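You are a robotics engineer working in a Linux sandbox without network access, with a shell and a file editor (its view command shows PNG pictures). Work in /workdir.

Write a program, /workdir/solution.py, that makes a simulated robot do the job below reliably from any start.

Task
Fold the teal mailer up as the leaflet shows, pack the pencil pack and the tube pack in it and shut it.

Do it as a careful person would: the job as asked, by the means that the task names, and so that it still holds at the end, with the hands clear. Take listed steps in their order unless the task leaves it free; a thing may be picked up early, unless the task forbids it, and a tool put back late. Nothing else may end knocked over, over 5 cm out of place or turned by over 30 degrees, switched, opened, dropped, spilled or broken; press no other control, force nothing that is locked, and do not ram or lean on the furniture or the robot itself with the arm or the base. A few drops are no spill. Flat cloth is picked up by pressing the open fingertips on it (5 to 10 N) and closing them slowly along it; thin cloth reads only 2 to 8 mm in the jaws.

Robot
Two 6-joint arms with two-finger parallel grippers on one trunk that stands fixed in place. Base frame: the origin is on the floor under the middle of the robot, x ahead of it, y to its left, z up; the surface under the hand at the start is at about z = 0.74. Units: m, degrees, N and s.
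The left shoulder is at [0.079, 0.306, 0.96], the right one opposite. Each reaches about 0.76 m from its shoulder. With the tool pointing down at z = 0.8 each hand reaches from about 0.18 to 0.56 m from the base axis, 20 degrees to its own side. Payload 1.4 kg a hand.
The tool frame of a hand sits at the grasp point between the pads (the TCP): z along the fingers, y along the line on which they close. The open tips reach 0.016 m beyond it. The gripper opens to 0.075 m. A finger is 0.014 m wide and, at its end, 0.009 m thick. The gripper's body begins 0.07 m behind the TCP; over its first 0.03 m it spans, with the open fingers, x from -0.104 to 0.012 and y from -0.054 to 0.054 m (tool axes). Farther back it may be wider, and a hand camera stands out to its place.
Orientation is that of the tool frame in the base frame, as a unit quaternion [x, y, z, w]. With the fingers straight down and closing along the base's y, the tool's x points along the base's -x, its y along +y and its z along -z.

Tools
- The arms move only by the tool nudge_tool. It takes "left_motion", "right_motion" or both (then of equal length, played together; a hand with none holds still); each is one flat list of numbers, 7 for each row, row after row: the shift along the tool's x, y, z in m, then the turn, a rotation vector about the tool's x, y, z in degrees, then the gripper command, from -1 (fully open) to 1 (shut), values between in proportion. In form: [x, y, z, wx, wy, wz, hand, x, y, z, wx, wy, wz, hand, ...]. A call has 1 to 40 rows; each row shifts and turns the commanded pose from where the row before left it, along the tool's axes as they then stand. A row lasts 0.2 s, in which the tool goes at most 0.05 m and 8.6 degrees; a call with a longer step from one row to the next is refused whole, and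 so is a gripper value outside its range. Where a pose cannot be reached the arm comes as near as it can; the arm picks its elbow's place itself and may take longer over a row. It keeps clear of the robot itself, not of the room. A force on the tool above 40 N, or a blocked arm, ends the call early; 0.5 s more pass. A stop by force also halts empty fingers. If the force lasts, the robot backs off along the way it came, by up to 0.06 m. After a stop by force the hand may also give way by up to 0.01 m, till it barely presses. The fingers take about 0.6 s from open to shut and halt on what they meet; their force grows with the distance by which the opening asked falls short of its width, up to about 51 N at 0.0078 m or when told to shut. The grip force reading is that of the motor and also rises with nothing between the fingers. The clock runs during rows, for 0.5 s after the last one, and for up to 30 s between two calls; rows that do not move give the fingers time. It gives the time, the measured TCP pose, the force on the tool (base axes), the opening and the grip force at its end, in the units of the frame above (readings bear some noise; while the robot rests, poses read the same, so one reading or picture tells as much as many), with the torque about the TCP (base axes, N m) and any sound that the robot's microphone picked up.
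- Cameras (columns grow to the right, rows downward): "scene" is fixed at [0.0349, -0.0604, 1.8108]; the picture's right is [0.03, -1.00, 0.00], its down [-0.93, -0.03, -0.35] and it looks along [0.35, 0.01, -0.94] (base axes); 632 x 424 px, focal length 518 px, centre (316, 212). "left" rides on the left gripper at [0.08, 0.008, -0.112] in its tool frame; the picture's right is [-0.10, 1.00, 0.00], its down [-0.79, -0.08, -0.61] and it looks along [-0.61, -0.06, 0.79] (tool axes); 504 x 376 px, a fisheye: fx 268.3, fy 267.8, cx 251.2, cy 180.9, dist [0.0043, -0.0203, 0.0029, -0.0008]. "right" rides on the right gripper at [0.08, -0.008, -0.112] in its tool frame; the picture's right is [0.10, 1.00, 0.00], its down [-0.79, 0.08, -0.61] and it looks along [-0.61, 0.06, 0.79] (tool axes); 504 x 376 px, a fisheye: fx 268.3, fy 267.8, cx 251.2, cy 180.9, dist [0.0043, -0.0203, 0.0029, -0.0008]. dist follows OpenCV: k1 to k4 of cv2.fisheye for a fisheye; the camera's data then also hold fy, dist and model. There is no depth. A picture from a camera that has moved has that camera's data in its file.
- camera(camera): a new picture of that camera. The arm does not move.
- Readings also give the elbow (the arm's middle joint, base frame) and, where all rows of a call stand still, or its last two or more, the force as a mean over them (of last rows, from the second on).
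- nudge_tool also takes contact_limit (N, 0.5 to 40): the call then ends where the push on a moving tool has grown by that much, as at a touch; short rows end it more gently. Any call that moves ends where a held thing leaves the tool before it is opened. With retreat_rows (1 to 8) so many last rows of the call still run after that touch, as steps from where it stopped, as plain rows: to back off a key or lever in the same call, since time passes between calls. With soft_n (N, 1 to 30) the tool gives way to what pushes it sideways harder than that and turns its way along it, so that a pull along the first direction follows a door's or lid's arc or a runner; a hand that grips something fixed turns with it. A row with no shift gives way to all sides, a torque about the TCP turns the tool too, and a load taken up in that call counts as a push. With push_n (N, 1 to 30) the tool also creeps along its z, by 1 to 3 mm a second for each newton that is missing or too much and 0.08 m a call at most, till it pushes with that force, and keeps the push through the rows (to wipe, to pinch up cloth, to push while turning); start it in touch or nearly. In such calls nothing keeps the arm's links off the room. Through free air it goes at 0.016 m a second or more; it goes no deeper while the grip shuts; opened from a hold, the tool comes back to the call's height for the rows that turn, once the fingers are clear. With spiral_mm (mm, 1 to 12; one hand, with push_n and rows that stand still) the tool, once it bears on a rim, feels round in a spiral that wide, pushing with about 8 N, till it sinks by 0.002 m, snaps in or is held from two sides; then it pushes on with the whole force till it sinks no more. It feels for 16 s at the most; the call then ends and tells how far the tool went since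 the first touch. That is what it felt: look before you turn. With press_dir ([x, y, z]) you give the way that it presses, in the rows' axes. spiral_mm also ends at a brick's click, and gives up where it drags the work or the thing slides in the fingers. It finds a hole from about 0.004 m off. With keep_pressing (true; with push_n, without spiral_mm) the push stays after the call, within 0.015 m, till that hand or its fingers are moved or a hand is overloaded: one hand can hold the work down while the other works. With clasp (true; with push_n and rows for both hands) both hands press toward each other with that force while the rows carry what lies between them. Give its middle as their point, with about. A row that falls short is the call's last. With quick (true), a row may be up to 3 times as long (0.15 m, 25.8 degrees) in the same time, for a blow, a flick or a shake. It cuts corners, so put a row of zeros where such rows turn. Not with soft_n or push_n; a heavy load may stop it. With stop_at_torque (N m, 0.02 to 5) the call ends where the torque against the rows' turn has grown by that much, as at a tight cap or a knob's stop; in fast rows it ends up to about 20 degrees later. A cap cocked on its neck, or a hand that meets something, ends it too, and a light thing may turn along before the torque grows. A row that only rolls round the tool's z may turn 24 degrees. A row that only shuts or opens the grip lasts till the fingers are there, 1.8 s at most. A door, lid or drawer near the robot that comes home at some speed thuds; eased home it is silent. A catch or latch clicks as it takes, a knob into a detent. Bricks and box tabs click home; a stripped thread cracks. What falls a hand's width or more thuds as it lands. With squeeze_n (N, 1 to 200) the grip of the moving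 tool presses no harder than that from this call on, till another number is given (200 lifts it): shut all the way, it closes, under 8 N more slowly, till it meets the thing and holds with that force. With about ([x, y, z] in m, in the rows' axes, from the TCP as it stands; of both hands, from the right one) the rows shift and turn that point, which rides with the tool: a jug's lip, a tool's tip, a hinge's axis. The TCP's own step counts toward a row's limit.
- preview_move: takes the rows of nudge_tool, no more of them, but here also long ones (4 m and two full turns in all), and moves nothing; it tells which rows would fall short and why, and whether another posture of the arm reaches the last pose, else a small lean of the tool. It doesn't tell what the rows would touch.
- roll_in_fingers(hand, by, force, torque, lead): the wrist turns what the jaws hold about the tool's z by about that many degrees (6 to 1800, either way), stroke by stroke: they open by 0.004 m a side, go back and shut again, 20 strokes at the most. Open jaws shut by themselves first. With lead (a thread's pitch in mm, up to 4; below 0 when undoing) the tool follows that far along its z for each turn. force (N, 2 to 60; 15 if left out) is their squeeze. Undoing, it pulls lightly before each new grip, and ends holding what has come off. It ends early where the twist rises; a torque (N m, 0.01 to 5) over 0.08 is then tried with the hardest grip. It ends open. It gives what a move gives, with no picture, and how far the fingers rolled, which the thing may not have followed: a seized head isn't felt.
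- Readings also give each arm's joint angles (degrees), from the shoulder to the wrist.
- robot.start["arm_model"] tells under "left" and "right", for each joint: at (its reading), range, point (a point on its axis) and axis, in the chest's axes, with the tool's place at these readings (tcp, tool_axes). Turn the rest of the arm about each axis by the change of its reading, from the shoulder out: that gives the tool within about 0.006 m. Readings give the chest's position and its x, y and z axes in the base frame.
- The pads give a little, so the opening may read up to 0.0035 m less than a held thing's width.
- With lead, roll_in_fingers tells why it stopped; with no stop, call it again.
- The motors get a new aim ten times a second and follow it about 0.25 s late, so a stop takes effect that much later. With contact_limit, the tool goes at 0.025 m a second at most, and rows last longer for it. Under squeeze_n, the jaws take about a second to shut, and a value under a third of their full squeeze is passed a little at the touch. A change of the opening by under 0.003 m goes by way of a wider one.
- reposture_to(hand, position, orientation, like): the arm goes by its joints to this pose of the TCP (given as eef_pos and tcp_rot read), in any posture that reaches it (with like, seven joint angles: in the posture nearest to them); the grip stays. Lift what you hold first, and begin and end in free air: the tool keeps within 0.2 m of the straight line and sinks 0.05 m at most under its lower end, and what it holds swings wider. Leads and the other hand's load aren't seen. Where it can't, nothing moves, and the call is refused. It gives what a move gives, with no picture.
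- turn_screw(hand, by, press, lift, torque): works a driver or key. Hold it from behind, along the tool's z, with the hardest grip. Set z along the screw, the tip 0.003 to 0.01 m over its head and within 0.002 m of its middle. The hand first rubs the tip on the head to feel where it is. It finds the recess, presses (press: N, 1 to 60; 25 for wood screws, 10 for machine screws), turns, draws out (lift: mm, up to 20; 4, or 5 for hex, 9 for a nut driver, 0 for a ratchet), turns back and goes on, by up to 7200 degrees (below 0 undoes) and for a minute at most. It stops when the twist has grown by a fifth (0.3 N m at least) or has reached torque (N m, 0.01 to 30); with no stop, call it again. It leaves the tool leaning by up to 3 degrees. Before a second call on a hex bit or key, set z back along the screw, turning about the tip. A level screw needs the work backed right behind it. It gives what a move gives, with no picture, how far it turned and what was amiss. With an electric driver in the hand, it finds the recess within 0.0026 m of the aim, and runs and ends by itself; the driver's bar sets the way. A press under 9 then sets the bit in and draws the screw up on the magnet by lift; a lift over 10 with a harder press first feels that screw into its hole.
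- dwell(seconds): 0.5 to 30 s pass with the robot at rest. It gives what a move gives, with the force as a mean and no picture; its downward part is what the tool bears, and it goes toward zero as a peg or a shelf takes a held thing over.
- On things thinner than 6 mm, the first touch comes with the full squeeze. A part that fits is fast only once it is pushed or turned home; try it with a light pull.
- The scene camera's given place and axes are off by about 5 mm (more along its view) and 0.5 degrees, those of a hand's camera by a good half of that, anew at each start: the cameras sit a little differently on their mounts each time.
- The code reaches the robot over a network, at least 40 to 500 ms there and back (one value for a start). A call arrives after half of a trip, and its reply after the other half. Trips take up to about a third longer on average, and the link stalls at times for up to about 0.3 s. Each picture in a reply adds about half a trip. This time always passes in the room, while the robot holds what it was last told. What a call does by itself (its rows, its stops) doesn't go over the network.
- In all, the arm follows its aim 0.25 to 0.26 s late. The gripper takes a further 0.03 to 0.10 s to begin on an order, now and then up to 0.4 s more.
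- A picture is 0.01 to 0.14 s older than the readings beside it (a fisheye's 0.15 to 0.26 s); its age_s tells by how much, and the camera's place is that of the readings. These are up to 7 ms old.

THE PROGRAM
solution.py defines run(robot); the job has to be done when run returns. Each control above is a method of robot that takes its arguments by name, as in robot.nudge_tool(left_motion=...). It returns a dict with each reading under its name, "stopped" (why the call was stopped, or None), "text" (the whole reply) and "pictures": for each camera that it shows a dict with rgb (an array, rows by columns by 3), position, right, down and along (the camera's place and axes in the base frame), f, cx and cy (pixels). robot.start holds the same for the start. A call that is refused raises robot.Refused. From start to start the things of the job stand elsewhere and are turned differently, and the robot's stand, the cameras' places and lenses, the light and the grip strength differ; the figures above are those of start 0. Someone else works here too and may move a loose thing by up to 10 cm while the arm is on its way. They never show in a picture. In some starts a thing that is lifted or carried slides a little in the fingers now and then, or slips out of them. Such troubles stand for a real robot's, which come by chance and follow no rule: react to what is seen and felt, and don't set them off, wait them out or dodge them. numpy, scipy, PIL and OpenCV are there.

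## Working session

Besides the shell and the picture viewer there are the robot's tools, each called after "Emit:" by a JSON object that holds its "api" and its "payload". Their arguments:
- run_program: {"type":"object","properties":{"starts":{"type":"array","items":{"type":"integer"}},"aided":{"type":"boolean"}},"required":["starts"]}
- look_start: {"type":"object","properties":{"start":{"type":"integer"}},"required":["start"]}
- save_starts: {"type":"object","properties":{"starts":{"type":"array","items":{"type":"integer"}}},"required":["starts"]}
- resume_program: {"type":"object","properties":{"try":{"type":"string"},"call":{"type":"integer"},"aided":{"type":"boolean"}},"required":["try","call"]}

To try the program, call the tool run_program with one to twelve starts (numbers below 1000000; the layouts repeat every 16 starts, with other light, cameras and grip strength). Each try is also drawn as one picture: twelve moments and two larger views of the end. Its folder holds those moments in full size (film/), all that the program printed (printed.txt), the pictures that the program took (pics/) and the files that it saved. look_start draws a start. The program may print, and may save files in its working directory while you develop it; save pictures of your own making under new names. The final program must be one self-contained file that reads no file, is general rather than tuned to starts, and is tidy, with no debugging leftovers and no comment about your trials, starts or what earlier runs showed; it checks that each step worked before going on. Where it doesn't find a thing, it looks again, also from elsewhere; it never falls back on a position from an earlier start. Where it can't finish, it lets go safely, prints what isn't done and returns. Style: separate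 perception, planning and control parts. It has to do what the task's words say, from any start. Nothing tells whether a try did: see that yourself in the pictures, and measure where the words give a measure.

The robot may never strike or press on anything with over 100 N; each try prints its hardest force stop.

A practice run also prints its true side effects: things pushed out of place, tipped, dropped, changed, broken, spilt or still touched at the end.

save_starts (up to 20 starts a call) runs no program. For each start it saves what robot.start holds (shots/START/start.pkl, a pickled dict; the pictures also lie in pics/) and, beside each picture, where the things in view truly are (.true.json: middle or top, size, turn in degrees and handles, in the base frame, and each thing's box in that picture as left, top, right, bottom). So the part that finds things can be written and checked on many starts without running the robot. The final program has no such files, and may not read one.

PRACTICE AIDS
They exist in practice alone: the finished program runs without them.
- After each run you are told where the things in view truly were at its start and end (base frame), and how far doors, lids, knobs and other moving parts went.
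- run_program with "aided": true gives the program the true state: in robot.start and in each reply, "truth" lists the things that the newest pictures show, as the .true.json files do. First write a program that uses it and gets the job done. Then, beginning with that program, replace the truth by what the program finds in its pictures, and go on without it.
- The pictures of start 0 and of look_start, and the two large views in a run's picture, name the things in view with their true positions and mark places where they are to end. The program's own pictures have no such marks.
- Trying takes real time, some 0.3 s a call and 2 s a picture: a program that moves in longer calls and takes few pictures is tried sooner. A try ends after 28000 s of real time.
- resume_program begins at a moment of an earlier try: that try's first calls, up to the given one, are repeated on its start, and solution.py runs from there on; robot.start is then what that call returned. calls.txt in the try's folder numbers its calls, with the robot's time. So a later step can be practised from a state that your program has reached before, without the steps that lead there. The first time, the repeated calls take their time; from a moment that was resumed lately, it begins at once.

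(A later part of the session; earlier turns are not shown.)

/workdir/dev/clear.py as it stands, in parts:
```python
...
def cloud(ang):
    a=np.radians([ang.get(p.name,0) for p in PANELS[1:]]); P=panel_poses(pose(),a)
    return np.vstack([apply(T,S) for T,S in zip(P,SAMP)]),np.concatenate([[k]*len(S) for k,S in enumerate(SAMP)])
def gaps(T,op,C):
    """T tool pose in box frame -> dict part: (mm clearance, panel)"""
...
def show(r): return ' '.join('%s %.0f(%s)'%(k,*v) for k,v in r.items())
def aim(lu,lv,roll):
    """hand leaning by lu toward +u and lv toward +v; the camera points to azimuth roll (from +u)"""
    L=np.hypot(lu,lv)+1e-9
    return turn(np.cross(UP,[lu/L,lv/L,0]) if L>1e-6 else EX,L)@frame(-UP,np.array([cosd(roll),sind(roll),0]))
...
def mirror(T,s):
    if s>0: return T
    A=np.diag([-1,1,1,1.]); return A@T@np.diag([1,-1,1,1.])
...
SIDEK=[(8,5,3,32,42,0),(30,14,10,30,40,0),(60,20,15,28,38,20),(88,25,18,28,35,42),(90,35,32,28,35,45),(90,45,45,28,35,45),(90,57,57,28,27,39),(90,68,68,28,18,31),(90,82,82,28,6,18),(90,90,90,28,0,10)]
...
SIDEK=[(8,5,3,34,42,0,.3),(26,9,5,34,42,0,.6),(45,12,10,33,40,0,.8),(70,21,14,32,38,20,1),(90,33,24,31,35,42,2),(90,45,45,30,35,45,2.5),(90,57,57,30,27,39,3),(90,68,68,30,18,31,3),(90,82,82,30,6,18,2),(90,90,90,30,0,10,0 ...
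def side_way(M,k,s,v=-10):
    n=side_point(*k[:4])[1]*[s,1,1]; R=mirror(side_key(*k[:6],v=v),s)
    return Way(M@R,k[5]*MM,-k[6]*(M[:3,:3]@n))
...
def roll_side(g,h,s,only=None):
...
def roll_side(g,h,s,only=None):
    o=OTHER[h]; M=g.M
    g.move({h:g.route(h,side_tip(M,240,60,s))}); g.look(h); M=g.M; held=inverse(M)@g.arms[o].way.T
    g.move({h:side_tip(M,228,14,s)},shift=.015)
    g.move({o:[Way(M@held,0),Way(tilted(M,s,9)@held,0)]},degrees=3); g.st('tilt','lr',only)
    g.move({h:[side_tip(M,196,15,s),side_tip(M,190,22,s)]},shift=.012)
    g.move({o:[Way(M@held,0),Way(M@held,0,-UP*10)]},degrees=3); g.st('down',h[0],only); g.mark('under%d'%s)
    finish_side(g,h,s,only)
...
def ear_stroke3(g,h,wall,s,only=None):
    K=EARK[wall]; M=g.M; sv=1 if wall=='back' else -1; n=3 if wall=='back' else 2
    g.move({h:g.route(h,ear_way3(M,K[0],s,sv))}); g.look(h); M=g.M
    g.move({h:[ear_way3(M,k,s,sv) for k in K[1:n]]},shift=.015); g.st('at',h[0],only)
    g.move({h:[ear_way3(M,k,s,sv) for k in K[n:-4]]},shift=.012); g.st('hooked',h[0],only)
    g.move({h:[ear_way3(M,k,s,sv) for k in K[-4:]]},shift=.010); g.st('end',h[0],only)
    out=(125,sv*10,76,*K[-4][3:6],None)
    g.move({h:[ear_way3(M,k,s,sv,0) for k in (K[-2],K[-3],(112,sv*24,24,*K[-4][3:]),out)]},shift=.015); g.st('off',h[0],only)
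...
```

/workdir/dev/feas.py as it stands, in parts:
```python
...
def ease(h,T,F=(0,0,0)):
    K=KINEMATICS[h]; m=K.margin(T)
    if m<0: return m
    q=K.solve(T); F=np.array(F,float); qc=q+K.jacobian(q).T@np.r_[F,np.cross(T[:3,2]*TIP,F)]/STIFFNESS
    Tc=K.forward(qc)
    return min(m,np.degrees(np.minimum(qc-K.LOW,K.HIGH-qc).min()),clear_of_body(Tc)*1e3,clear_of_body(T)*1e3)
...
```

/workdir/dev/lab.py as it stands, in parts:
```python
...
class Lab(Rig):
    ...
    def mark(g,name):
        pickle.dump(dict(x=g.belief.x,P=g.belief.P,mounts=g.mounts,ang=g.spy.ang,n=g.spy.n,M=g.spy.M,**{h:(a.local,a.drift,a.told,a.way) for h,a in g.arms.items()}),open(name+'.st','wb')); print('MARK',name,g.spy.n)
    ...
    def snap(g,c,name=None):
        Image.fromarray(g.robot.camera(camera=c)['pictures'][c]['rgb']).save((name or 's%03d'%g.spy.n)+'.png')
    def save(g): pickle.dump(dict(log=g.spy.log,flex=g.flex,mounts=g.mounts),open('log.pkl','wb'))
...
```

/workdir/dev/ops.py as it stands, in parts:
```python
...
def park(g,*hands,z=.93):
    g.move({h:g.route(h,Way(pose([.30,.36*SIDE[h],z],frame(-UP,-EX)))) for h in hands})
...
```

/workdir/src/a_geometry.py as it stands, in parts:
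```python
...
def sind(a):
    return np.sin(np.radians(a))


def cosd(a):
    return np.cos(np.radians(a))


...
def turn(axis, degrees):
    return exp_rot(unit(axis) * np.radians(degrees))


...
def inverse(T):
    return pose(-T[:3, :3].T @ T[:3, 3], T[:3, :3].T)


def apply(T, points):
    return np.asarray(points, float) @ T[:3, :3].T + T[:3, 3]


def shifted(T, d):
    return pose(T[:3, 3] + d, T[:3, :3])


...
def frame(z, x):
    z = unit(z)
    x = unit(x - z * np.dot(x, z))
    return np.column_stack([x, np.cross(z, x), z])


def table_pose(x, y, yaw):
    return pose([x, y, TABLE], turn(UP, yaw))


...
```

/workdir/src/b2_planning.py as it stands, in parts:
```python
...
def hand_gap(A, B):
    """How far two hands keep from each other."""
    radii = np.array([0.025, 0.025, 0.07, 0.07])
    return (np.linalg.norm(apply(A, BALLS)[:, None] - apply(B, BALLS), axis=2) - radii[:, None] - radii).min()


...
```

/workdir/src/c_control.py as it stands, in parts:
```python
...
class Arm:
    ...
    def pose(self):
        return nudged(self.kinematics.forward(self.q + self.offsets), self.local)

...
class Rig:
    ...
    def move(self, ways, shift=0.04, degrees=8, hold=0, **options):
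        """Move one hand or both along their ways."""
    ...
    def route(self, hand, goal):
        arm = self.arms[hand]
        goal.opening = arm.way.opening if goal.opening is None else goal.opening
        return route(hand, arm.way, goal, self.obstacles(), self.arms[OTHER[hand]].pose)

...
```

View /workdir/tmp/m.png

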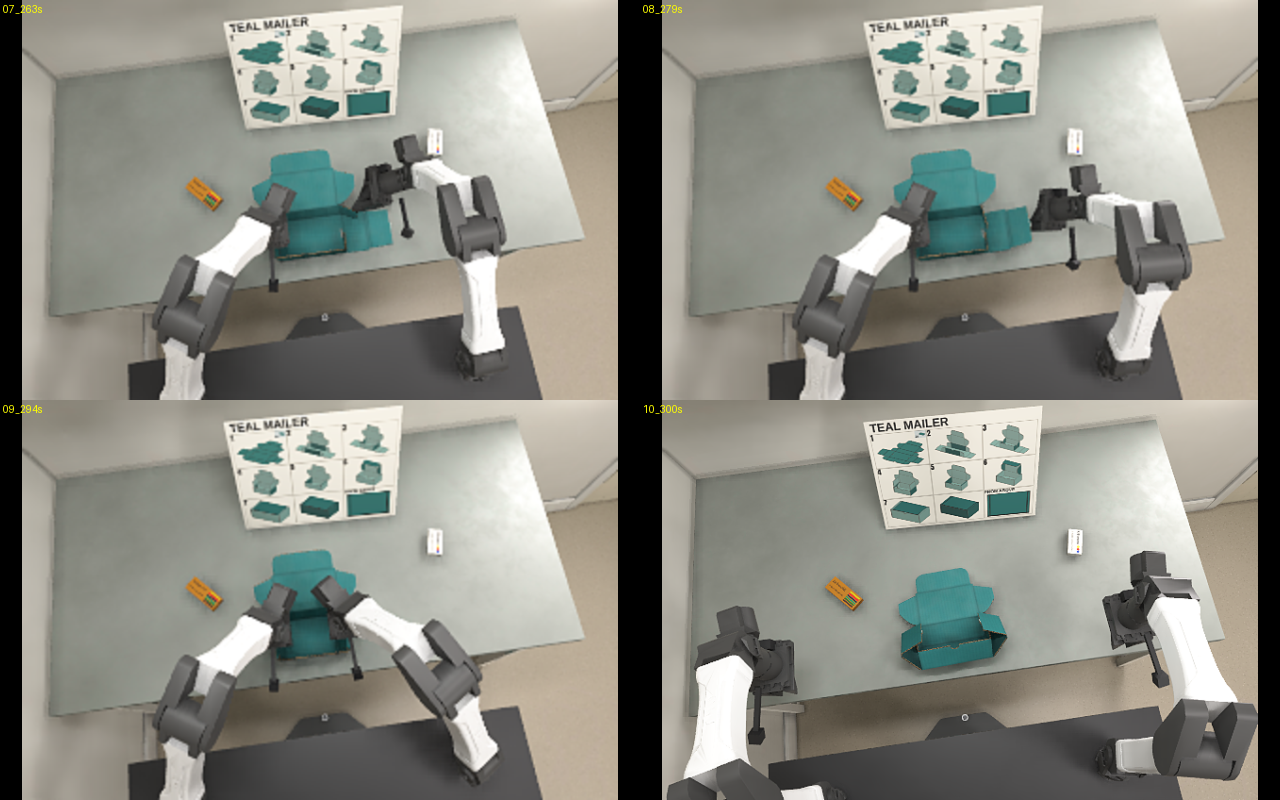

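View /workdir/tmp/leaf.png

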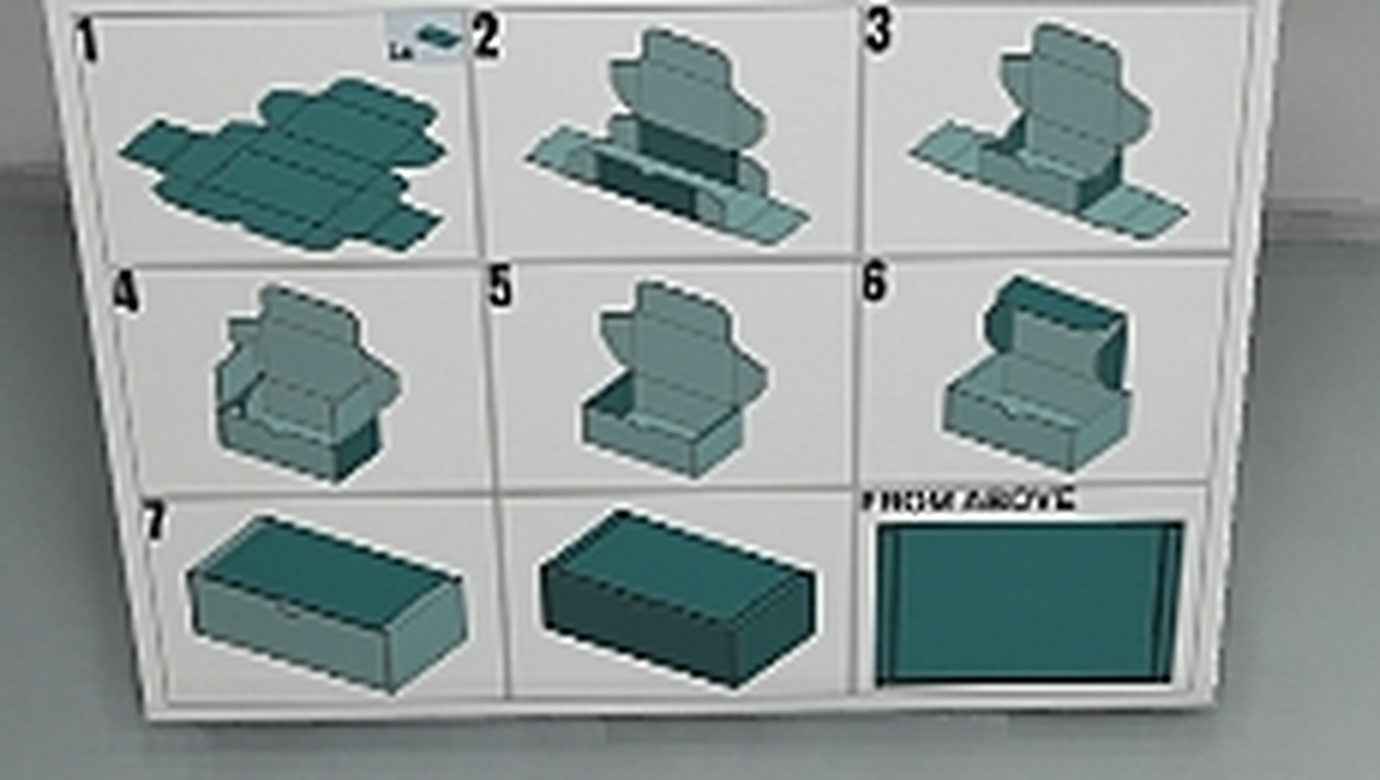

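```bash
cd /workdir; cat >> dev/clear.py <<'EOF'
def seat(g,h,s,only=None,S=6,N=20):
    M=g.M; T=side_way(M,SIDEK[-1],s).T
    g.move({h:Way(T,0)},hold=6,squeeze_n=S); g.st('light',h[0],only)
    g.move({h:[Way(T,0,-UP*N*.6),Way(shifted(T,-UP*.014),0,-UP*N)]},shift=.004,hold=2); g.st('slid',h[0],only)
    g.move({h:Way(g.arms[h].pose,0,-UP*10)}); g.st('seated',h[0],only)
EOF
cat > solution.py <<'EOF'
import sys; sys.path.insert(0,'/workdir/dev')
from clear import *
def job(g):
    s=1; h,o='right','left'; only=('ear+','outer+','top+','inner+','back','front'); M=g.M
    seat(g,o,-1,('outer-','top-','inner-','back'))
    T=g.arms[h].pose; g.move({h:[Way(T,0),Way(T,.03)]},hold=2); g.move({h:Way(shifted(T,-T[:3,2]*.08))},shift=.02); g.st('swapped','lr',('top-','back')); g.mark('swapped')
    for wall in ('front','back'): ear_stroke3(g,h,wall,s,('ear+','back','top-'))
    g.mark('ears')
    roll_side(g,h,s,('outer+','top','inner+','back')); g.mark('side')
    seat(g,h,1,('outer+','top','inner+','back'))
    g.move({k:[Way(g.arms[k].pose,0),Way(g.arms[k].pose,.028)] for k in HANDS},hold=2,squeeze_n=200); g.st('open','lr'); g.mark('open')
    g.move({k:Way(shifted(g.arms[k].pose,UP*.08)) for k in HANDS},shift=.015); park(g,'left','right'); g.snap('scene'); g.st('free',''); g.mark('tray')
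def run(robot): lab(robot,job,'/workdir/runs/058_start11/side.st')
EOF
```

```text
(no output)
```

Emit:
{"api": "resume_program", "payload": {"try": "058_start11", "call": 106, "aided": true}}

```text
start 11: the program ran to its end; ended at 311 s after 35 calls; force stops 0; side effects: none; picture: runs/060_start11/film.png
truly, at the start (base frame, m): teal mailer middle [0.42, -0.096, 0.741], turned -115.0 degrees; pencil pack middle [0.562, 0.269, 0.748], turned -137.0 degrees; teal mailer inside top [0.424, -0.098, 0.743], turned -115.0 degrees; tube pack middle [0.618, -0.369, 0.748], turned 166.0 degrees; teal mailer right inner wall middle [0.343, -0.26, 0.741], turned to -0.0 degrees (shut 90.0, open 0.0); teal mailer right wall top middle [0.356, -0.232, 0.741], turned to -0.0 degrees (shut 90.0, open 0.0); teal mailer right outer wall middle [0.37, -0.202, 0.741], turned to -0.0 degrees (shut 90.0, open 0.0); teal mailer right back ear middle [0.446, -0.227, 0.741], turned to 0.0 degrees (shut 90.0, open 0.0); teal mailer right front ear middle [0.303, -0.159, 0.741], turned to -0.0 degrees (shut 90.0, open 0.0); teal mailer right lid wing middle [0.523, -0.253, 0.741], turned to 0.0 degrees (shut 90.0, open 0.0)
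truly, at the end (base frame, m): teal mailer middle [0.406, 0.007, 0.741], turned -92.0 degrees; pencil pack middle [0.562, 0.269, 0.748], turned -137.0 degrees; teal mailer inside top [0.41, 0.007, 0.743], turned -92.0 degrees; tube pack middle [0.618, -0.369, 0.748], turned 166.0 degrees; teal mailer left wall top middle [0.409, 0.092, 0.8], turned to 75.0 degrees (shut 90.0, open 0.0); teal mailer left front ear middle [0.379, 0.093, 0.77], turned to 89.4 degrees (shut 90.0, open 0.0); teal mailer right wall top middle [0.403, -0.078, 0.8], turned to 84.7 degrees (shut 90.0, open 0.0); teal mailer left outer wall middle [0.409, 0.095, 0.771], turned to 89.7 degrees (shut 90.0, open 0.0); teal mailer left inner wall middle [0.409, 0.088, 0.773], turned to 104.0 degrees (shut 90.0, open 0.0); teal mailer right front ear middle [0.372, -0.077, 0.77], turned to 89.4 degrees (shut 90.0, open 0.0); teal mailer right outer wall middle [0.403, -0.082, 0.771], turned to 89.5 degrees (shut 90.0, open 0.0); teal mailer right inner wall middle [0.403, -0.075, 0.772], turned to 94.5 degrees (shut 90.0, open 0.0); teal mailer left back ear middle [0.442, 0.091, 0.772], turned to 89.4 degrees (shut 90.0, open 0.0); teal mailer left lid wing middle [0.508, 0.101, 0.83], turned to 0.2 degrees (shut 90.0, open 0.0); teal mailer right lid wing middle [0.5, -0.095, 0.83], turned to 1.0 degrees (shut 90.0, open 0.0); teal mailer right back ear middle [0.435, -0.08, 0.772], turned to 89.4 degrees (shut 90.0, open 0.0)
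truly, parts that move: teal mailer right inner wall turns from 90 (shut) to 0 (open) degrees: -0 at the start, -0 to 111.5 on the way, 94.5 at the end; teal mailer right wall top turns from 90 (shut) to 0 (open) degrees: -0 at the start, -0 to 88.4 on the way, 84.7 at the end; teal mailer right outer wall turns from 90 (shut) to 0 (open) degrees: -0 at the start, -0 to 90.4 on the way, 89.5 at the end; teal mailer right back ear turns from 90 (shut) to 0 (open) degrees: 0 at the start, -42.1 to 158.9 on the way, 89.4 at the end; teal mailer right front ear turns from 90 (shut) to 0 (open) degrees: -0 at the start, -0.2 to 172 on the way, 89.4 at the end; teal mailer right lid wing turns from 90 (shut) to 0 (open) degrees: 0 at the start, 0 to 1 on the way, 1 at the end; teal mailer left outer wall turns from 90 (shut) to 0 (open) degrees: 89.2 at the start, 89.2 to 90.4 on the way, 89.7 at the end; teal mailer left inner wall turns from 90 (shut) to 0 (open) degrees: 103.3 at the start, 103.3 to 112.2 on the way, 104 at the end
ar+=89* top-=75 |R[102 101 22] e[-1 -1 -2] F[1 3 -1] w0 g40
121 hooked t266 [407 4 -91] back=82* back ear+=25 back ear-=90 front ear+=89 top-=75 |R[116 50 22] e[0 1 -1] F[0 3 -1] w0 g39
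122 end t269 [408 5 -91] back=82 back ear+=159 back ear-=90 front ear+=89 top-=75 |R[60 38 24] e[0 8 3] F[2 -2 1] w0 g39
123 off t272 [408 5 -91] back=82* back ear+=82 back ear-=90 front ear+=89 top-=75 |R[126 11 76] e[0 2 0] F[-0 1 -2] w0 g39
MARK ears 123
   look right 276 0.89 local [-1 2 1] [ 0.1 -0.3 -0.1]
127 tilt t278 [406 6 -92]tilt10 back=82 back ear+=82* back ear-=90 inner+=0 outer+=0 top+=1 top-=74 |L[-79 -10 19] e[-0 4 5] F[0 2 2] w9 g18 |R[228 -5 13] e[-1 -1 -1] F[0 -1 0] w0 g39
129 down t282 [406 5 -92]tilt2 back=82 back ear+=82 back ear-=90 inner+=7 outer+=15 top+=8 top-=75 |R[190 -8 20] e[0 -3 -2] F[1 1 -1] w0 g40
MARK under1 129
130 over t286 [406 5 -92] back=82 back ear+=90 back ear-=89 inner+=14 outer+=90 top+=82 top-=74 |R[74 -10 49] e[4 0 -0] F[4 -2 4] w50 g0
131 side t290 [406 5 -92] back=83 back ear+=89 back ear-=89 inner+=73 outer+=90 top+=88 top-=75 |R[81 -9 26] e[1 1 1] F[-0 -1 2] w33 g0
132 shut t292 [406 5 -92] back=83 back ear+=90 back ear-=90 inner+=111 outer+=90 top+=68 top-=75 |R[84 -8 25] e[-4 2 5] F[1 -1 3] w12 g17
MARK rolled1 132
133 upright t294 [406 5 -92] back=83 back ear+=90 back ear-=89 inner+=107 outer+=90 top+=73 top-=75 |R[83 -7 22] e[-2 3 3] F[-1 1 3] w9 g7
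134 open t296 [406 5 -92] back=83 back ear+=89 back ear-=89 inner+=106 outer+=90 top+=73 top-=76 |L[-77 -13 16] e[1 1 3] F[-2 -2 12] w9 g19 |R[83 -8 22] e[-2 2 3] F[-1 0 -0] w28 g0
MARK side 134
135 light t299 [406 5 -92] back=83 back ear+=90 back ear-=89 inner+=106 outer+=90 top+=74 top-=76 |R[83 -9 20] e[-2 1 2] F[-1 1 1] w9 g6
   EXTRA {'heard': 'click'}
136 slid t302 [405 5 -92] back=83 back ear+=89 back ear-=89 inner+=95 outer+=90 top+=86 top-=76 |R[84 -10 3] e[-0 -1 -2] F[0 -1 21] w10 g6
137 seated t303 [405 5 -92] back=83 back ear+=89 back ear-=89 inner+=95 outer+=90 top+=86 top-=76 |R[84 -10 4] e[-1 1 1] F[0 -1 14] w10 g6
138 open t305 [406 7 -92] back=83 back ear+=89 back ear-=89 front=87 front ear+=89 front ear-=89 inner+=94 inner-=104 lid=-46* outer+=90 outer-=90 top+=85 top-=75 tuck=11* |L[-75 -12 18] e[-0 1 3] F[-0 0 0] w28 g0 |R[88 -10 6] e[2 1 2] F[1 -0 1] w28 g0
MARK open 138
141 free t311 [406 7 -92] back=83* back ear+=89 back ear-=89 front=87* front ear+=89 front ear-=89 inner+=94 inner-=104 lid=-46* outer+=90 outer-=90 top+=85 top-=75 tuck=11*
MARK tray 141
```

```bash
cd /workdir; head -12 runs/060_start11/printed.txt | cut -c1-200; python -c "
from PIL import Image
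im=Image.open('runs/060_start11/s141.png').crop((200,110,380,290)).resize((720,720),Image.LANCZOS); im.save('tmp/m.png')"
```

```text
107 light t233 [407 3 -92] back=81 back ear+=-42 back ear-=90 inner-=112 outer-=90 top-=67 |L[-78 -11 19] e[7 -1 1] F[3 -1 0] w9 g20
108 slid t235 [407 3 -92] back=81 back ear+=-42 back ear-=90 inner-=108 outer-=90 top-=72 |L[-79 -15 13] e[5 -5 8] F[3 0 26] w9 g20
109 seated t236 [407 3 -92] back=82 back ear+=-42 back ear-=90 inner-=107 outer-=90 top-=74 |L[-77 -12 17] e[3 2 4] F[1 -1 10] w9 g20
111 swapped t240 [408 4 -91]tilt1 back=82 back ear+=-42* back ear-=90 top-=75 |L[-77 -12 17] e[2 2 4] F[0 0 9] w9 g19 |R[90 -55 78] e[-1 -0 -0] F[-1 -1 -2] w30 g0
MARK swapped 111
   look right 185 0.92 local [-1 3 -1] [-0.2 -0.1  0.1]
114 at t248 [408 4 -91]tilt1 back=82 back ear+=-42* back ear-=90 front ear+=-0 top-=75 |R[116 -77 19] e[-1 1 -1] F[0 -1 0] w0 g39
115 hooked t250 [408 4 -91]tilt1 back=82 back ear+=-42* back ear-=90 front ear+=18 top-=75 |R[119 -51 17] e[-0 -1 -3] F[-1 -2 1] w0 g39
116 end t252 [407 4 -91]tilt1 back=82 back ear+=-42 back ear-=90 front ear+=172 top-=75 |R[55 -40 18] e[-3 -9 -1] F[2 1 2] w0 g39
117 off t255 [407 4 -91] back=82 back ear+=-42 back ear-=90 front ear+=89 top-=75 |R[124 -6 76] e[-1 3 0] F[-1 1 -1] w0 g39
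   look right 180 0.92 local [-0 1 1] [-0.1 -0.   0.3]
120 at t264 [407 4 -91] back=82 back ear+=-42 back ear-=90 front ear+=89* top-=75 |R[102 101 22] e[-1 -1 -2] F[1 3 -1] w0 g40
```

View /workdir/tmp/m.png

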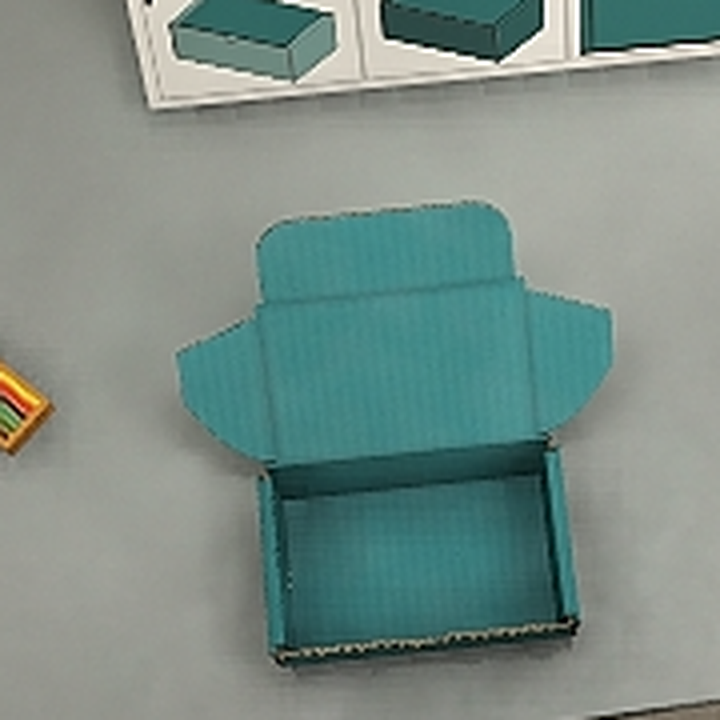

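```bash
cd /workdir
cat > tmp/lid1.py <<'EOF'
import sys; sys.path.insert(0,'/workdir/dev')
from clear import *
import itertools
M=table_pose(.40,0,-90)
def tray(lid,back=85,**k):
    d={'back':back,'front':88,'lid':lid,'tuck':11}
    for t in '+-': d.update({'front ear'+t:90,'back ear'+t:90,'outer'+t:90,'top'+t:90,'inner'+t:90})
    d.update(k); return d
def lidf(back,lid):
    A=turn(EX,back+lid); return pose(np.array([0,51.5+58*cosd(back),1.5+58*sind(back)])*MM,A)
if __name__=='__main__':
    Cs=[cloud(tray(l)) for l in (-52,-40)]; L=lidf(85,-46); res=[]
    for lu,lv,roll in itertools.product((40,50,60),(-10,0,10,20),(0,-20,-40,180,-160,-140)):
        R=aim(lu,lv,roll)
        if ease('right',M@pose(apply(L,[.065,.07,0])-R[:,2]*TIP,R))<5: continue
        best=None
        for u,a,n in itertools.product((60,70),(60,75,90),(-5,5,15)):
            T=pose(apply(L,np.array([u,a,n])*MM)-R[:,2]*TIP,R)
            f=inverse(L)@T; tips=apply(f,[[0,.0375,TIP],[0,-.0375,TIP]])
            if tips[:,2].min()>0 or tips[:,2].max()<0: continue
            gp=min(v[0] for C in Cs for v in gaps(T,.075,C).values())
            if best is None or gp>best[0]: best=(gp,lu,lv,roll,u,a,n,ease('right',M@T),f0(tips[tips[:,2].argmin()]*1e3))
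        if best: res.append(best)
    for r in sorted(res,reverse=True)[:14]: print('gap %.0f lu %d lv %d roll %d u %d a %d n %d ease %.0f rear tip %s'%r)
    L=lidf(86,4)
    for lu,roll in itertools.product((35,45,55),(0,180)):
        R=aim(lu,0,roll); print(lu,roll,[round(ease('right',M@pose(apply(L,np.array(p)*MM)-R[:,2]*TIP,R))) for p in ((115,55,-15),(80,55,15),(55,55,2))])
EOF
python tmp/lid1.py
```

```text
gap 16 lu 60 lv 10 roll -40 u 70 a 60 n -5 ease 24 rear tip [80 65 -41]
gap 15 lu 60 lv 0 roll -40 u 70 a 75 n -5 ease 30 rear tip [82 84 -39]
gap 14 lu 50 lv 10 roll -40 u 70 a 90 n 5 ease -90 rear tip [83 96 -29]
gap 13 lu 50 lv 0 roll -40 u 70 a 90 n -5 ease 32 rear tip [85 101 -37]
gap 13 lu 60 lv -10 roll -40 u 70 a 90 n 5 ease 33 rear tip [84 103 -27]
gap 13 lu 60 lv 10 roll -20 u 70 a 90 n -5 ease 11 rear tip [74 106 -39]
gap 12 lu 50 lv -10 roll -40 u 70 a 90 n 5 ease 43 rear tip [88 105 -25]
gap 11 lu 40 lv 0 roll -40 u 70 a 75 n -5 ease 32 rear tip [88 88 -35]
gap 11 lu 50 lv 10 roll -20 u 70 a 90 n -5 ease -90 rear tip [76 107 -38]
gap 10 lu 40 lv -10 roll -40 u 70 a 90 n 5 ease 49 rear tip [90 106 -22]
gap 10 lu 40 lv 10 roll -20 u 70 a 90 n -5 ease -90 rear tip [78 108 -37]
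gap 9 lu 60 lv 0 roll -20 u 70 a 90 n -5 ease 30 rear tip [76 110 -36]
gap 8 lu 60 lv -10 roll -20 u 70 a 75 n -5 ease 34 rear tip [79 99 -32]
gap 7 lu 40 lv 10 roll 180 u 70 a 75 n -5 ease 20 rear tip [68 100 -33]
35 0 [40, 46, 45]
35 180 [20, 14, 10]
45 0 [44, 46, 47]
45 180 [23, 15, 11]
55 0 [34, 35, 36]
55 180 [25, 16, 11]
```

```bash
cd /workdir; ls shots | tr '\n' ' '; cat > tmp/packs.py <<'EOF'
import sys,json,glob; sys.path.insert(0,'/workdir/dev')
from clear import *
for k in range(16):
    d=json.load(open(glob.glob(f'/workdir/shots/{k}/pics/*scene.true.json')[0]))
    things=d if isinstance(d,list) else d.get('things',d)
    out=[]
    for t in things:
        if 'pack' in t['name']:
            c=np.array(t['centre']); h='left' if c[1]>0 else 'right'; best=(-99,)
            for s in (1,-1):
                ax=np.array([cosd(t['yaw']),sind(t['yaw']),0])*s
                for b in (-40,-25,-10,0,10,25):
                    for cl in (0,-8,8):
                        R=turn(ax,cl)@frame(-UP,ax)@turn(EY,b); m=min(ease(h,pose(c+UP*z-R[:,2]*TIP,R)) for z in (0,.06))
                        sc=min(m,15)-abs(cl)*.5-abs(b)*.05
                        if sc>best[0]: best=(sc,m,s,b,cl)
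            M=table_pose(*LAY[k]); loc=apply(inverse(M),c)
            out.append('%s (%.3f %.3f %4.0f) size %s d%.2f m%.0f b%d cl%d |'%(t['name'][:4],*c[:2],t['yaw'],f0(np.array(t['size'])*1e3),np.linalg.norm(loc[:2]),best[1],best[3],best[4]))
    print(k,*out)
print(things[1])
EOF
python tmp/packs.py
```

```text
0 1 10 11 12 13 14 15 2 3 4 5 6 7 8 9 0 penc (0.491 0.234   89) size [100 40 17] d0.42 m31 b0 cl0 | tube (0.560 -0.453  -72) size [72 38 17] d0.37 m36 b-25 cl0 |
1 penc (0.622 0.324    5) size [100 40 17] d0.30 m31 b-25 cl0 | tube (0.609 -0.161  160) size [72 38 17] d0.30 m19 b-25 cl0 |
2 penc (0.414 0.299   69) size [100 40 17] d0.30 m41 b0 cl0 | tube (0.459 -0.219   69) size [72 38 17] d0.22 m33 b0 cl0 |
3 penc (0.392 0.351   69) size [100 40 17] d0.35 m43 b0 cl0 | tube (0.495 -0.210  126) size [72 38 17] d0.25 m27 b0 cl0 |
4 penc (0.551 0.300  153) size [100 40 17] d0.34 m29 b-10 cl0 | tube (0.566 -0.289    9) size [72 38 17] d0.25 m22 b-10 cl0 |
5 penc (0.375 0.171   87) size [100 40 17] d0.43 m43 b0 cl0 | tube (0.605 -0.475   69) size [72 38 17] d0.25 m-90 b0 cl0 |
6 penc (0.596 0.212 -102) size [100 40 17] d0.29 m18 b0 cl8 | tube (0.580 -0.294 -120) size [72 38 17] d0.32 m34 b-25 cl0 |
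7 penc (0.396 0.304   31) size [100 40 17] d0.25 m41 b0 cl0 | tube (0.466 -0.244   23) size [72 38 17] d0.34 m29 b0 cl0 |
8 penc (0.283 0.226  -61) size [100 40 17] d0.34 m35 b0 cl0 | tube (0.562 -0.282   -2) size [72 38 17] d0.31 m25 b-10 cl0 |
9 penc (0.546 0.373  124) size [100 40 17] d0.28 m24 b-10 cl0 | tube (0.508 -0.160  -11) size [72 38 17] d0.26 m15 b0 cl0 |
10 penc (0.550 0.419  118) size [100 40 17] d0.30 m19 b0 cl0 | tube (0.585 -0.052  -85) size [72 38 17] d0.25 m18 b25 cl-8 |
11 penc (0.562 0.269 -137) size [100 40 17] d0.39 m23 b-10 cl0 | tube (0.618 -0.369  166) size [72 38 17] d0.34 m31 b-25 cl0 |
12 penc (0.457 0.299   68) size [100 40 17] d0.38 m36 b0 cl0 | tube (0.619 -0.341  -15) size [72 38 17] d0.37 m32 b-25 cl0 |
13 penc (0.485 0.175  -83) size [100 40 17] d0.34 m28 b0 cl0 | tube (0.610 -0.422  -37) size [72 38 17] d0.29 m26 b-25 cl0 |
14 penc (0.339 0.201 -173) size [100 40 17] d0.29 m45 b0 cl0 | tube (0.526 -0.356  163) size [72 38 17] d0.30 m35 b-10 cl0 |
15 penc (0.243 0.261  123) size [100 40 17] d0.35 m-1 b0 cl-8 | tube (0.362 -0.258  140) size [72 38 17] d0.24 m45 b0 cl0 |
{'name': 'pencil pack', 'centre': [0.243, 0.261, 0.748], 'size': [0.1, 0.04, 0.017], 'yaw': 123.0, 'tilt': 0, 'foot_top_z': [0.74, 0.757], 'box': [258, 284, 276, 291]}
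```

```bash
cd /workdir; cat > dev/lid.py <<'EOF'
from clear import *
def tray(lid,back=85,**k):
    d={'back':back,'front':88,'lid':lid,'tuck':11}
    for t in '+-': d.update({'front ear'+t:90,'back ear'+t:90,'outer'+t:90,'top'+t:90,'inner'+t:90})
    d.update(k); return d
def lidf(back,lid): return pose(np.array([0,51.5+58*cosd(back),1.5+58*sind(back)])*MM,turn(EX,back+lid))
def at(M,p,R,s=1,op=0.,F=(0,0,0),pt=(0,0,TIP)):
    """tool point pt at p (mm, given for side +), mirrored to side s"""
    T=mirror(pose(np.array(p,float)*MM-R@np.array(pt,float),R),s)
    return Way(M@T,op,M[:3,:3]@(np.array(F,float)*[s,1,1]),np.array(pt)*[1,s,1])
def put(g,h,name,w):
    t=g.spy.things[name]; P=table_pose(*t['centre'][:2],t['yaw']); M=g.M; best=(-999,)
    for s in (1,-1):
        for b in (-25,-10,0,10,25):
            R=frame(-UP,EX*s)@turn(EY,b); G=pose([0,0,.007+.007*sind(abs(b))]-R[:,2]*TIP,R)
            for flip in (0,180):
                Q=M@pose([0,.004,w],turn(UP,flip))
                m=min(min(ease(h,shifted(X@G,UP*z)) for X in (P,Q) for z in (0,.07)),25)
                m=min(m,2*min(v[0] for v in gaps(inverse(M)@Q@G,.055,cloud(tray(-45))).values() if v[1]!='table'))-abs(b)*.1
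                if m>best[0]: best=(m,G,Q,b)
    m,G,Q,b=best; print('put',name,'margin %.0f b %d'%(m,b))
    g.move({h:g.route(h,Way(shifted(P@G,UP*.06),.07))},squeeze_n=25); g.move({h:Way(P@G,.07)},shift=.012)
    g.move({h:Way(P@G,0)},hold=6); g.st('gripped',h[0],()); f=g.arms[h].force.copy()
    g.move({h:Way(shifted(P@G,UP*.08),0)},shift=.02); g.move({h:g.route(h,Way(shifted(Q@G,UP*.075),0))})
    g.move({h:[Way(shifted(Q@G,UP*.01),0),Way(Q@G,0,-UP*3)]},shift=.012); g.st('set',h[0],())
    T=g.arms[h].pose; g.move({h:[Way(T,0),Way(T,.054)]},hold=2,squeeze_n=200); g.move({h:Way(shifted(T,UP*.08),.054)},shift=.02)
def lid_at(M,L,p,lu,lv,roll,s,op,F=(0,0,0),pt=(0,0,TIP)):
    return at(M,apply(L,np.array(p)*MM)/MM,aim(lu,lv,roll),s,op,L[:3,:3]@np.array(F,float),pt)
LU=45
def raise_lid(g,h,s,only):
    M=g.M; b=g.spy.ang['back']; L=lidf(b,g.spy.ang['lid']); U=lidf(b,90-b)
    entry=lid_at(M,L,(70,70,-5),57,3,-40,s,.075); out=Way(shifted(entry.T,-entry.T[:3,2]*.085),.075)
    g.move({h:g.route(h,out)}); g.move({h:entry},shift=.015); g.st('astride',h[0],only)
    g.move({h:[lid_at(M,lidf(b,-25),(62,62,0),51,3,-20,s,.05),lid_at(M,U,(55,58,0),LU,0,0,s,.024)]},shift=.010,degrees=5); g.st('raised',h[0],only)
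    g.move({h:lid_at(M,U,(55,58,0),LU,0,0,s,0)},hold=3)
    g.move({h:lid_at(M,U,(55,58,0),LU,0,0,s,0,(0,-5,0))}); g.st('clamped',h[0],only)
def wing_key(M,U,s,th,rho=35,a=58,push=1.,behind=7):
    """front finger's tip on the wing's outer face; the rear finger stays behind the lid"""
    u,n=77+rho*cosd(th)+1.5*sind(th),rho*sind(th)-1.5*cosd(th)
    pad=n-8*np.clip((105-th)/30,0,1); rear=min(pad,-behind)
    F=push*1.7*(.4*max(th,0)+12)/rho*np.array([-sind(th),0,cosd(th)])*(th>0)
    return lid_at(M,U,(u+5,a-5,(pad+rear)/2),LU,0,0,s,(pad-rear)*MM,F)
def roll_wing(g,h,s,only,U=None):
    M=g.M; b=g.spy.ang['back']; U=lidf(b,90-b) if U is None else U
    k=wing_key(M,U,s,-18); g.move({h:g.route(h,Way(shifted(k.T,-k.T[:3,2]*.06),0))+[k]},shift=.02); g.st('behind',h[0],only)
    g.move({h:[wing_key(M,U,s,t) for t in (5,25,45,65)]},shift=.008); g.st('w65',h[0],only)
    g.move({h:[wing_key(M,U,s,t) for t in (85,105,125)]},shift=.008); g.st('w125','lr',only)
    g.move({h:[wing_key(M,U,s,145,behind=4),lid_at(M,U,(52,53,1.5),LU,0,0,s,0)]},shift=.008,squeeze_n=18,hold=5); g.st('flat',h[0],only)
def leave_wing(g,h,s,only,U=None):
    M=g.M; b=g.spy.ang['back']; U=lidf(b,90-b) if U is None else U
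    g.move({h:[wing_key(M,U,s,t,push=0,behind=10) for t in (145,120,95,75)]+[Way(shifted(wing_key(M,U,s,75).T,M[:3,:3]@[s*.05,0,.04]))]},shift=.012,squeeze_n=200); g.st('left',h[0],only)
EOF
cat > solution.py <<'EOF'
import sys; sys.path.insert(0,'/workdir/dev')
from lid import *
def job(g):
    only=('lid','wing','back','tuck'); t=pickle.load(open('/workdir/runs/060_start11/log.pkl','rb'))['log'][-1]['things']
    for k,v in t.items(): g.spy.things.setdefault(k,v)
    M=g.M; T=side_way(M,SIDEK[-1],-1).T
    g.move({'left':g.route('left',Way(shifted(T,UP*.06),.03))+[Way(T,.03)]},shift=.02); seat(g,'left',-1,('top',))
    T=g.arms['left'].pose; g.move({'left':[Way(T,0),Way(T,.028),Way(T,.028),Way(shifted(T,UP*.08),.028)]},shift=.015,squeeze_n=200); park(g,'left')
    put(g,'right','tube pack',.003); park(g,'right'); put(g,'left','pencil pack',.020); g.mark('packed')
    M=g.M; R=aim(35,0,0); g.move({'left':[at(M,(25,-5,95),R,-1),at(M,(25,-5,45),R,-1),at(M,(25,-5,41),R,-1,F=(0,0,-10))]},shift=.015); g.st('hold','l',only)
    raise_lid(g,'right',1,only); g.mark('raised')
    g.move({'left':[at(M,(25,-5,41),R,-1),at(M,(35,-5,110),R,-1)]},shift=.02)
    roll_wing(g,'left',-1,only); g.mark('wing1')
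    M=g.M; b=g.spy.ang['back']; U=lidf(b,90-b)
    g.move({'right':[lid_at(M,U,(55,58,0),LU,0,0,1,.024)]*3+[lid_at(M,U,(135,110,0),LU,0,0,1,.024)]},shift=.02); g.st('unclamped','lr',only)
    roll_wing(g,'right',1,only); leave_wing(g,'right',1,only); g.mark('wing2'); g.snap('scene')
def run(robot): lab(robot,job,'/workdir/runs/060_start11/tray.st')
EOF
cat > tmp/lid2.py <<'EOF'
import sys; sys.path.insert(0,'/workdir/dev')
from lid import *
M=table_pose(.405,0,-90); U=lidf(84,6)
for t in (-18,5,25,45,65,85,105,125,145):
    k=wing_key(M,U,1,t); print(t,'op %.0f'%(k.opening*1e3),round(ease('right',k.T,k.force)),show(gaps(inverse(M)@k.T,k.opening,cloud(tray(6,84,**{'wing+':max(t,0)})))), round(hand_gap(k.T,lid_at(M,U,(55,58,0),LU,0,0,-1,0).T)*1e3))
k=at(M,(25,-5,41),aim(35,0,0),-1); print(ease('left',k.T),show(gaps(inverse(M)@k.T,0,cloud(tray(6,84)))),hand_gap(k.T,lid_at(M,U,(55,58,0),LU,0,0,1,0).T))
EOF
python tmp/lid2.py
```

```text
-18 op 0 43 tip 11(wing+) finger 7(wing+) body 57(tuck) cam 89(wing+) 110
5 op 1 44 tip 1(wing+) finger -1(wing+) body 58(tuck) cam 90(wing+) 111
25 op 12 44 tip 2(wing+) finger 1(wing+) body 57(tuck) cam 92(wing+) 109
45 op 23 43 tip 3(wing+) finger 0(wing+) body 52(tuck) cam 87(tuck) 102
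65 op 30 43 tip 3(wing+) finger 0(wing+) body 45(tuck) cam 80(tuck) 93
85 op 36 43 tip 3(wing+) finger -1(wing+) body 37(tuck) cam 72(tuck) 81
105 op 41 44 tip 3(wing+) finger -1(wing+) body 28(tuck) cam 64(tuck) 69
125 op 37 45 tip 4(wing+) finger -1(wing+) body 20(tuck) cam 56(tuck) 58
145 op 28 46 tip 4(wing+) finger -0(wing+) body 14(tuck) cam 49(tuck) 49
58.642770666369984 tip 26(floor) finger 25(front) body 0(tuck) cam 37(wing-) 0.0285108204546691
```

```bash
cd /workdir; sed -i 's/R=aim(35,0,0); g.move/R=aim(35,-12,0); g.move/' solution.py; python - <<'EOF'
import sys; sys.path.insert(0,'/workdir/dev')
from lid import *
M=table_pose(.405,0,-90); k=at(M,(25,-5,41),aim(35,-12,0),-1); print(ease('left',k.T,-UP*10),show(gaps(inverse(M)@k.T,0,cloud(tray(6,84)))))
EOF
```

```text
53.669583030706065 tip 24(floor) finger 17(front) body 21(wing-) cam 49(wing-)
```

Emit:
{"api": "resume_program", "payload": {"try": "060_start11", "call": 141, "aided": true}}

```text
start 11: the program ran to its end; ended at 324 s after 6 calls; force stops 1, the hardest at 46 N; side effects: mailer front is still touched; mailer left side is still touched; mailer left inner is still touched; picture: runs/061_start11/film.png
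truly, at the start (base frame, m): teal mailer middle [0.42, -0.096, 0.741], turned -115.0 degrees; pencil pack middle [0.562, 0.269, 0.748], turned -137.0 degrees; teal mailer inside top [0.424, -0.098, 0.743], turned -115.0 degrees; tube pack middle [0.618, -0.369, 0.748], turned 166.0 degrees; teal mailer right inner wall middle [0.343, -0.26, 0.741], turned to -0.0 degrees (shut 90.0, open 0.0); teal mailer right wall top middle [0.356, -0.232, 0.741], turned to -0.0 degrees (shut 90.0, open 0.0); teal mailer right outer wall middle [0.37, -0.202, 0.741], turned to -0.0 degrees (shut 90.0, open 0.0); teal mailer right back ear middle [0.446, -0.227, 0.741], turned to 0.0 degrees (shut 90.0, open 0.0); teal mailer right front ear middle [0.303, -0.159, 0.741], turned to -0.0 degrees (shut 90.0, open 0.0); teal mailer right lid wing middle [0.523, -0.253, 0.741], turned to 0.0 degrees (shut 90.0, open 0.0)
truly, at the end (base frame, m): teal mailer middle [0.265, 0.306, 0.911], turned -109.0 degrees; pencil pack middle [0.562, 0.269, 0.748], turned -137.0 degrees; teal mailer inside top [0.268, 0.305, 0.908], turned -109.0 degrees; tube pack middle [0.618, -0.369, 0.748], turned 166.0 degrees; teal mailer left outer wall middle [0.316, 0.377, 0.945], turned to 88.6 degrees (shut 90.0, open 0.0); teal mailer left inner wall middle [0.316, 0.358, 0.945], turned to 99.9 degrees (shut 90.0, open 0.0); teal mailer left wall top middle [0.338, 0.362, 0.96], turned to 56.4 degrees (shut 90.0, open 0.0); teal mailer left front ear middle [0.297, 0.372, 0.974], turned to 89.1 degrees (shut 90.0, open 0.0); teal mailer left back ear middle [0.335, 0.372, 0.917], turned to 89.1 degrees (shut 90.0, open 0.0); teal mailer front wall middle [0.255, 0.295, 0.972], turned to 79.2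 degrees (shut 90.0, open 0.0); teal mailer back wall middle [0.318, 0.295, 0.878], turned to 79.5 degrees (shut 90.0, open 0.0); teal mailer left lid wing middle [0.418, 0.365, 0.886], turned to 0.1 degrees (shut 90.0, open 0.0); teal mailer lid middle [0.386, 0.275, 0.865], turned to -49.3 degrees (shut 90.0, open 0.0); teal mailer right front ear middle [0.242, 0.214, 0.937], turned to 87.6 degrees (shut 90.0, open 0.0); teal mailer right back ear middle [0.279, 0.212, 0.878], turned to 80.8 degrees (shut 90.0, open 0.0); teal mailer right outer wall middle [0.231, 0.196, 0.888], turned to 10.0 degrees (shut 90.0, open 0.0)
truly, parts that move: teal mailer right inner wall turns from 90 (shut) to 0 (open) degrees: -0 at the start, -119.1 to 7 on the way, -61.4 at the end; teal mailer right wall top turns from 90 (shut) to 0 (open) degrees: -0 at the start, -0 to 89.2 on the way, 47.3 at the end; teal mailer right outer wall turns from 90 (shut) to 0 (open) degrees: -0 at the start, -0 to 92.1 on the way, 10 at the end; teal mailer right back ear turns from 90 (shut) to 0 (open) degrees: 0 at the start, -42.1 to 159.1 on the way, 80.8 at the end; teal mailer right front ear turns from 90 (shut) to 0 (open) degrees: -0 at the start, -0.2 to 171.5 on the way, 87.6 at the end; teal mailer right lid wing turns from 90 (shut) to 0 (open) degrees: 0 at the start, 0 to 1 on the way, 1 at the end; teal mailer left outer wall turns from 90 (shut) to 0 (open) degrees: 89.2 at the start, 88.5 to 90.5 on the way, 88.6 at the end; teal mailer left inner wall turns from 90 (shut) to 0 (open) degrees: 103.3 at the start, 98.6 to 117.7 on the way, 99.9 at the end
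   EXTRA {'stops so far': '1, the hardest at 46 N'}
   EXTRA {'stops so far': '1, the hardest at 46 N'}
143 light t315 [280 352 -112]tilt31 top+=85* top-=64 |L[-85 19 39] e[-17 21 21] F[-1 0 0] w11 g4
   EXTRA {'stops so far': '1, the hardest at 46 N'}
144 slid t318 [273 346 -112]tilt1 top+=85* top-=62 |L[-85 10 11] e[-8 7 7] F[-1 1 6] w10 g6
   EXTRA {'stops so far': '1, the hardest at 46 N'}
145 seated t319 [278 346 -112]tilt2 top+=85* top-=62 |L[-87 11 21] e[-4 6 9] F[-1 0 -0] w10 g5
   EXTRA {'stops so far': '1, the hardest at 46 N'}
   EXTRA {'stops so far': '1, the hardest at 46 N'}
put tube pack margin -64 b 25
SETBACK the right hand cannot reach [ 0.611 -0.367  0.824]
147 end t324 [265 306 -109]tilt59 back=80 back ear+=81 back ear-=89 front=79 front ear+=88 front ear-=89 inner+=94* inner-=100 lid=-49 outer+=10 outer-=89 top+=85* top-=56 tuck=12* |L[-74 23 196] e[-12 8 22] F[-0 -0 -1] w28 g1 |R[602 274 228] e[-16 24 54] F[0 1 0] w28 g0
```

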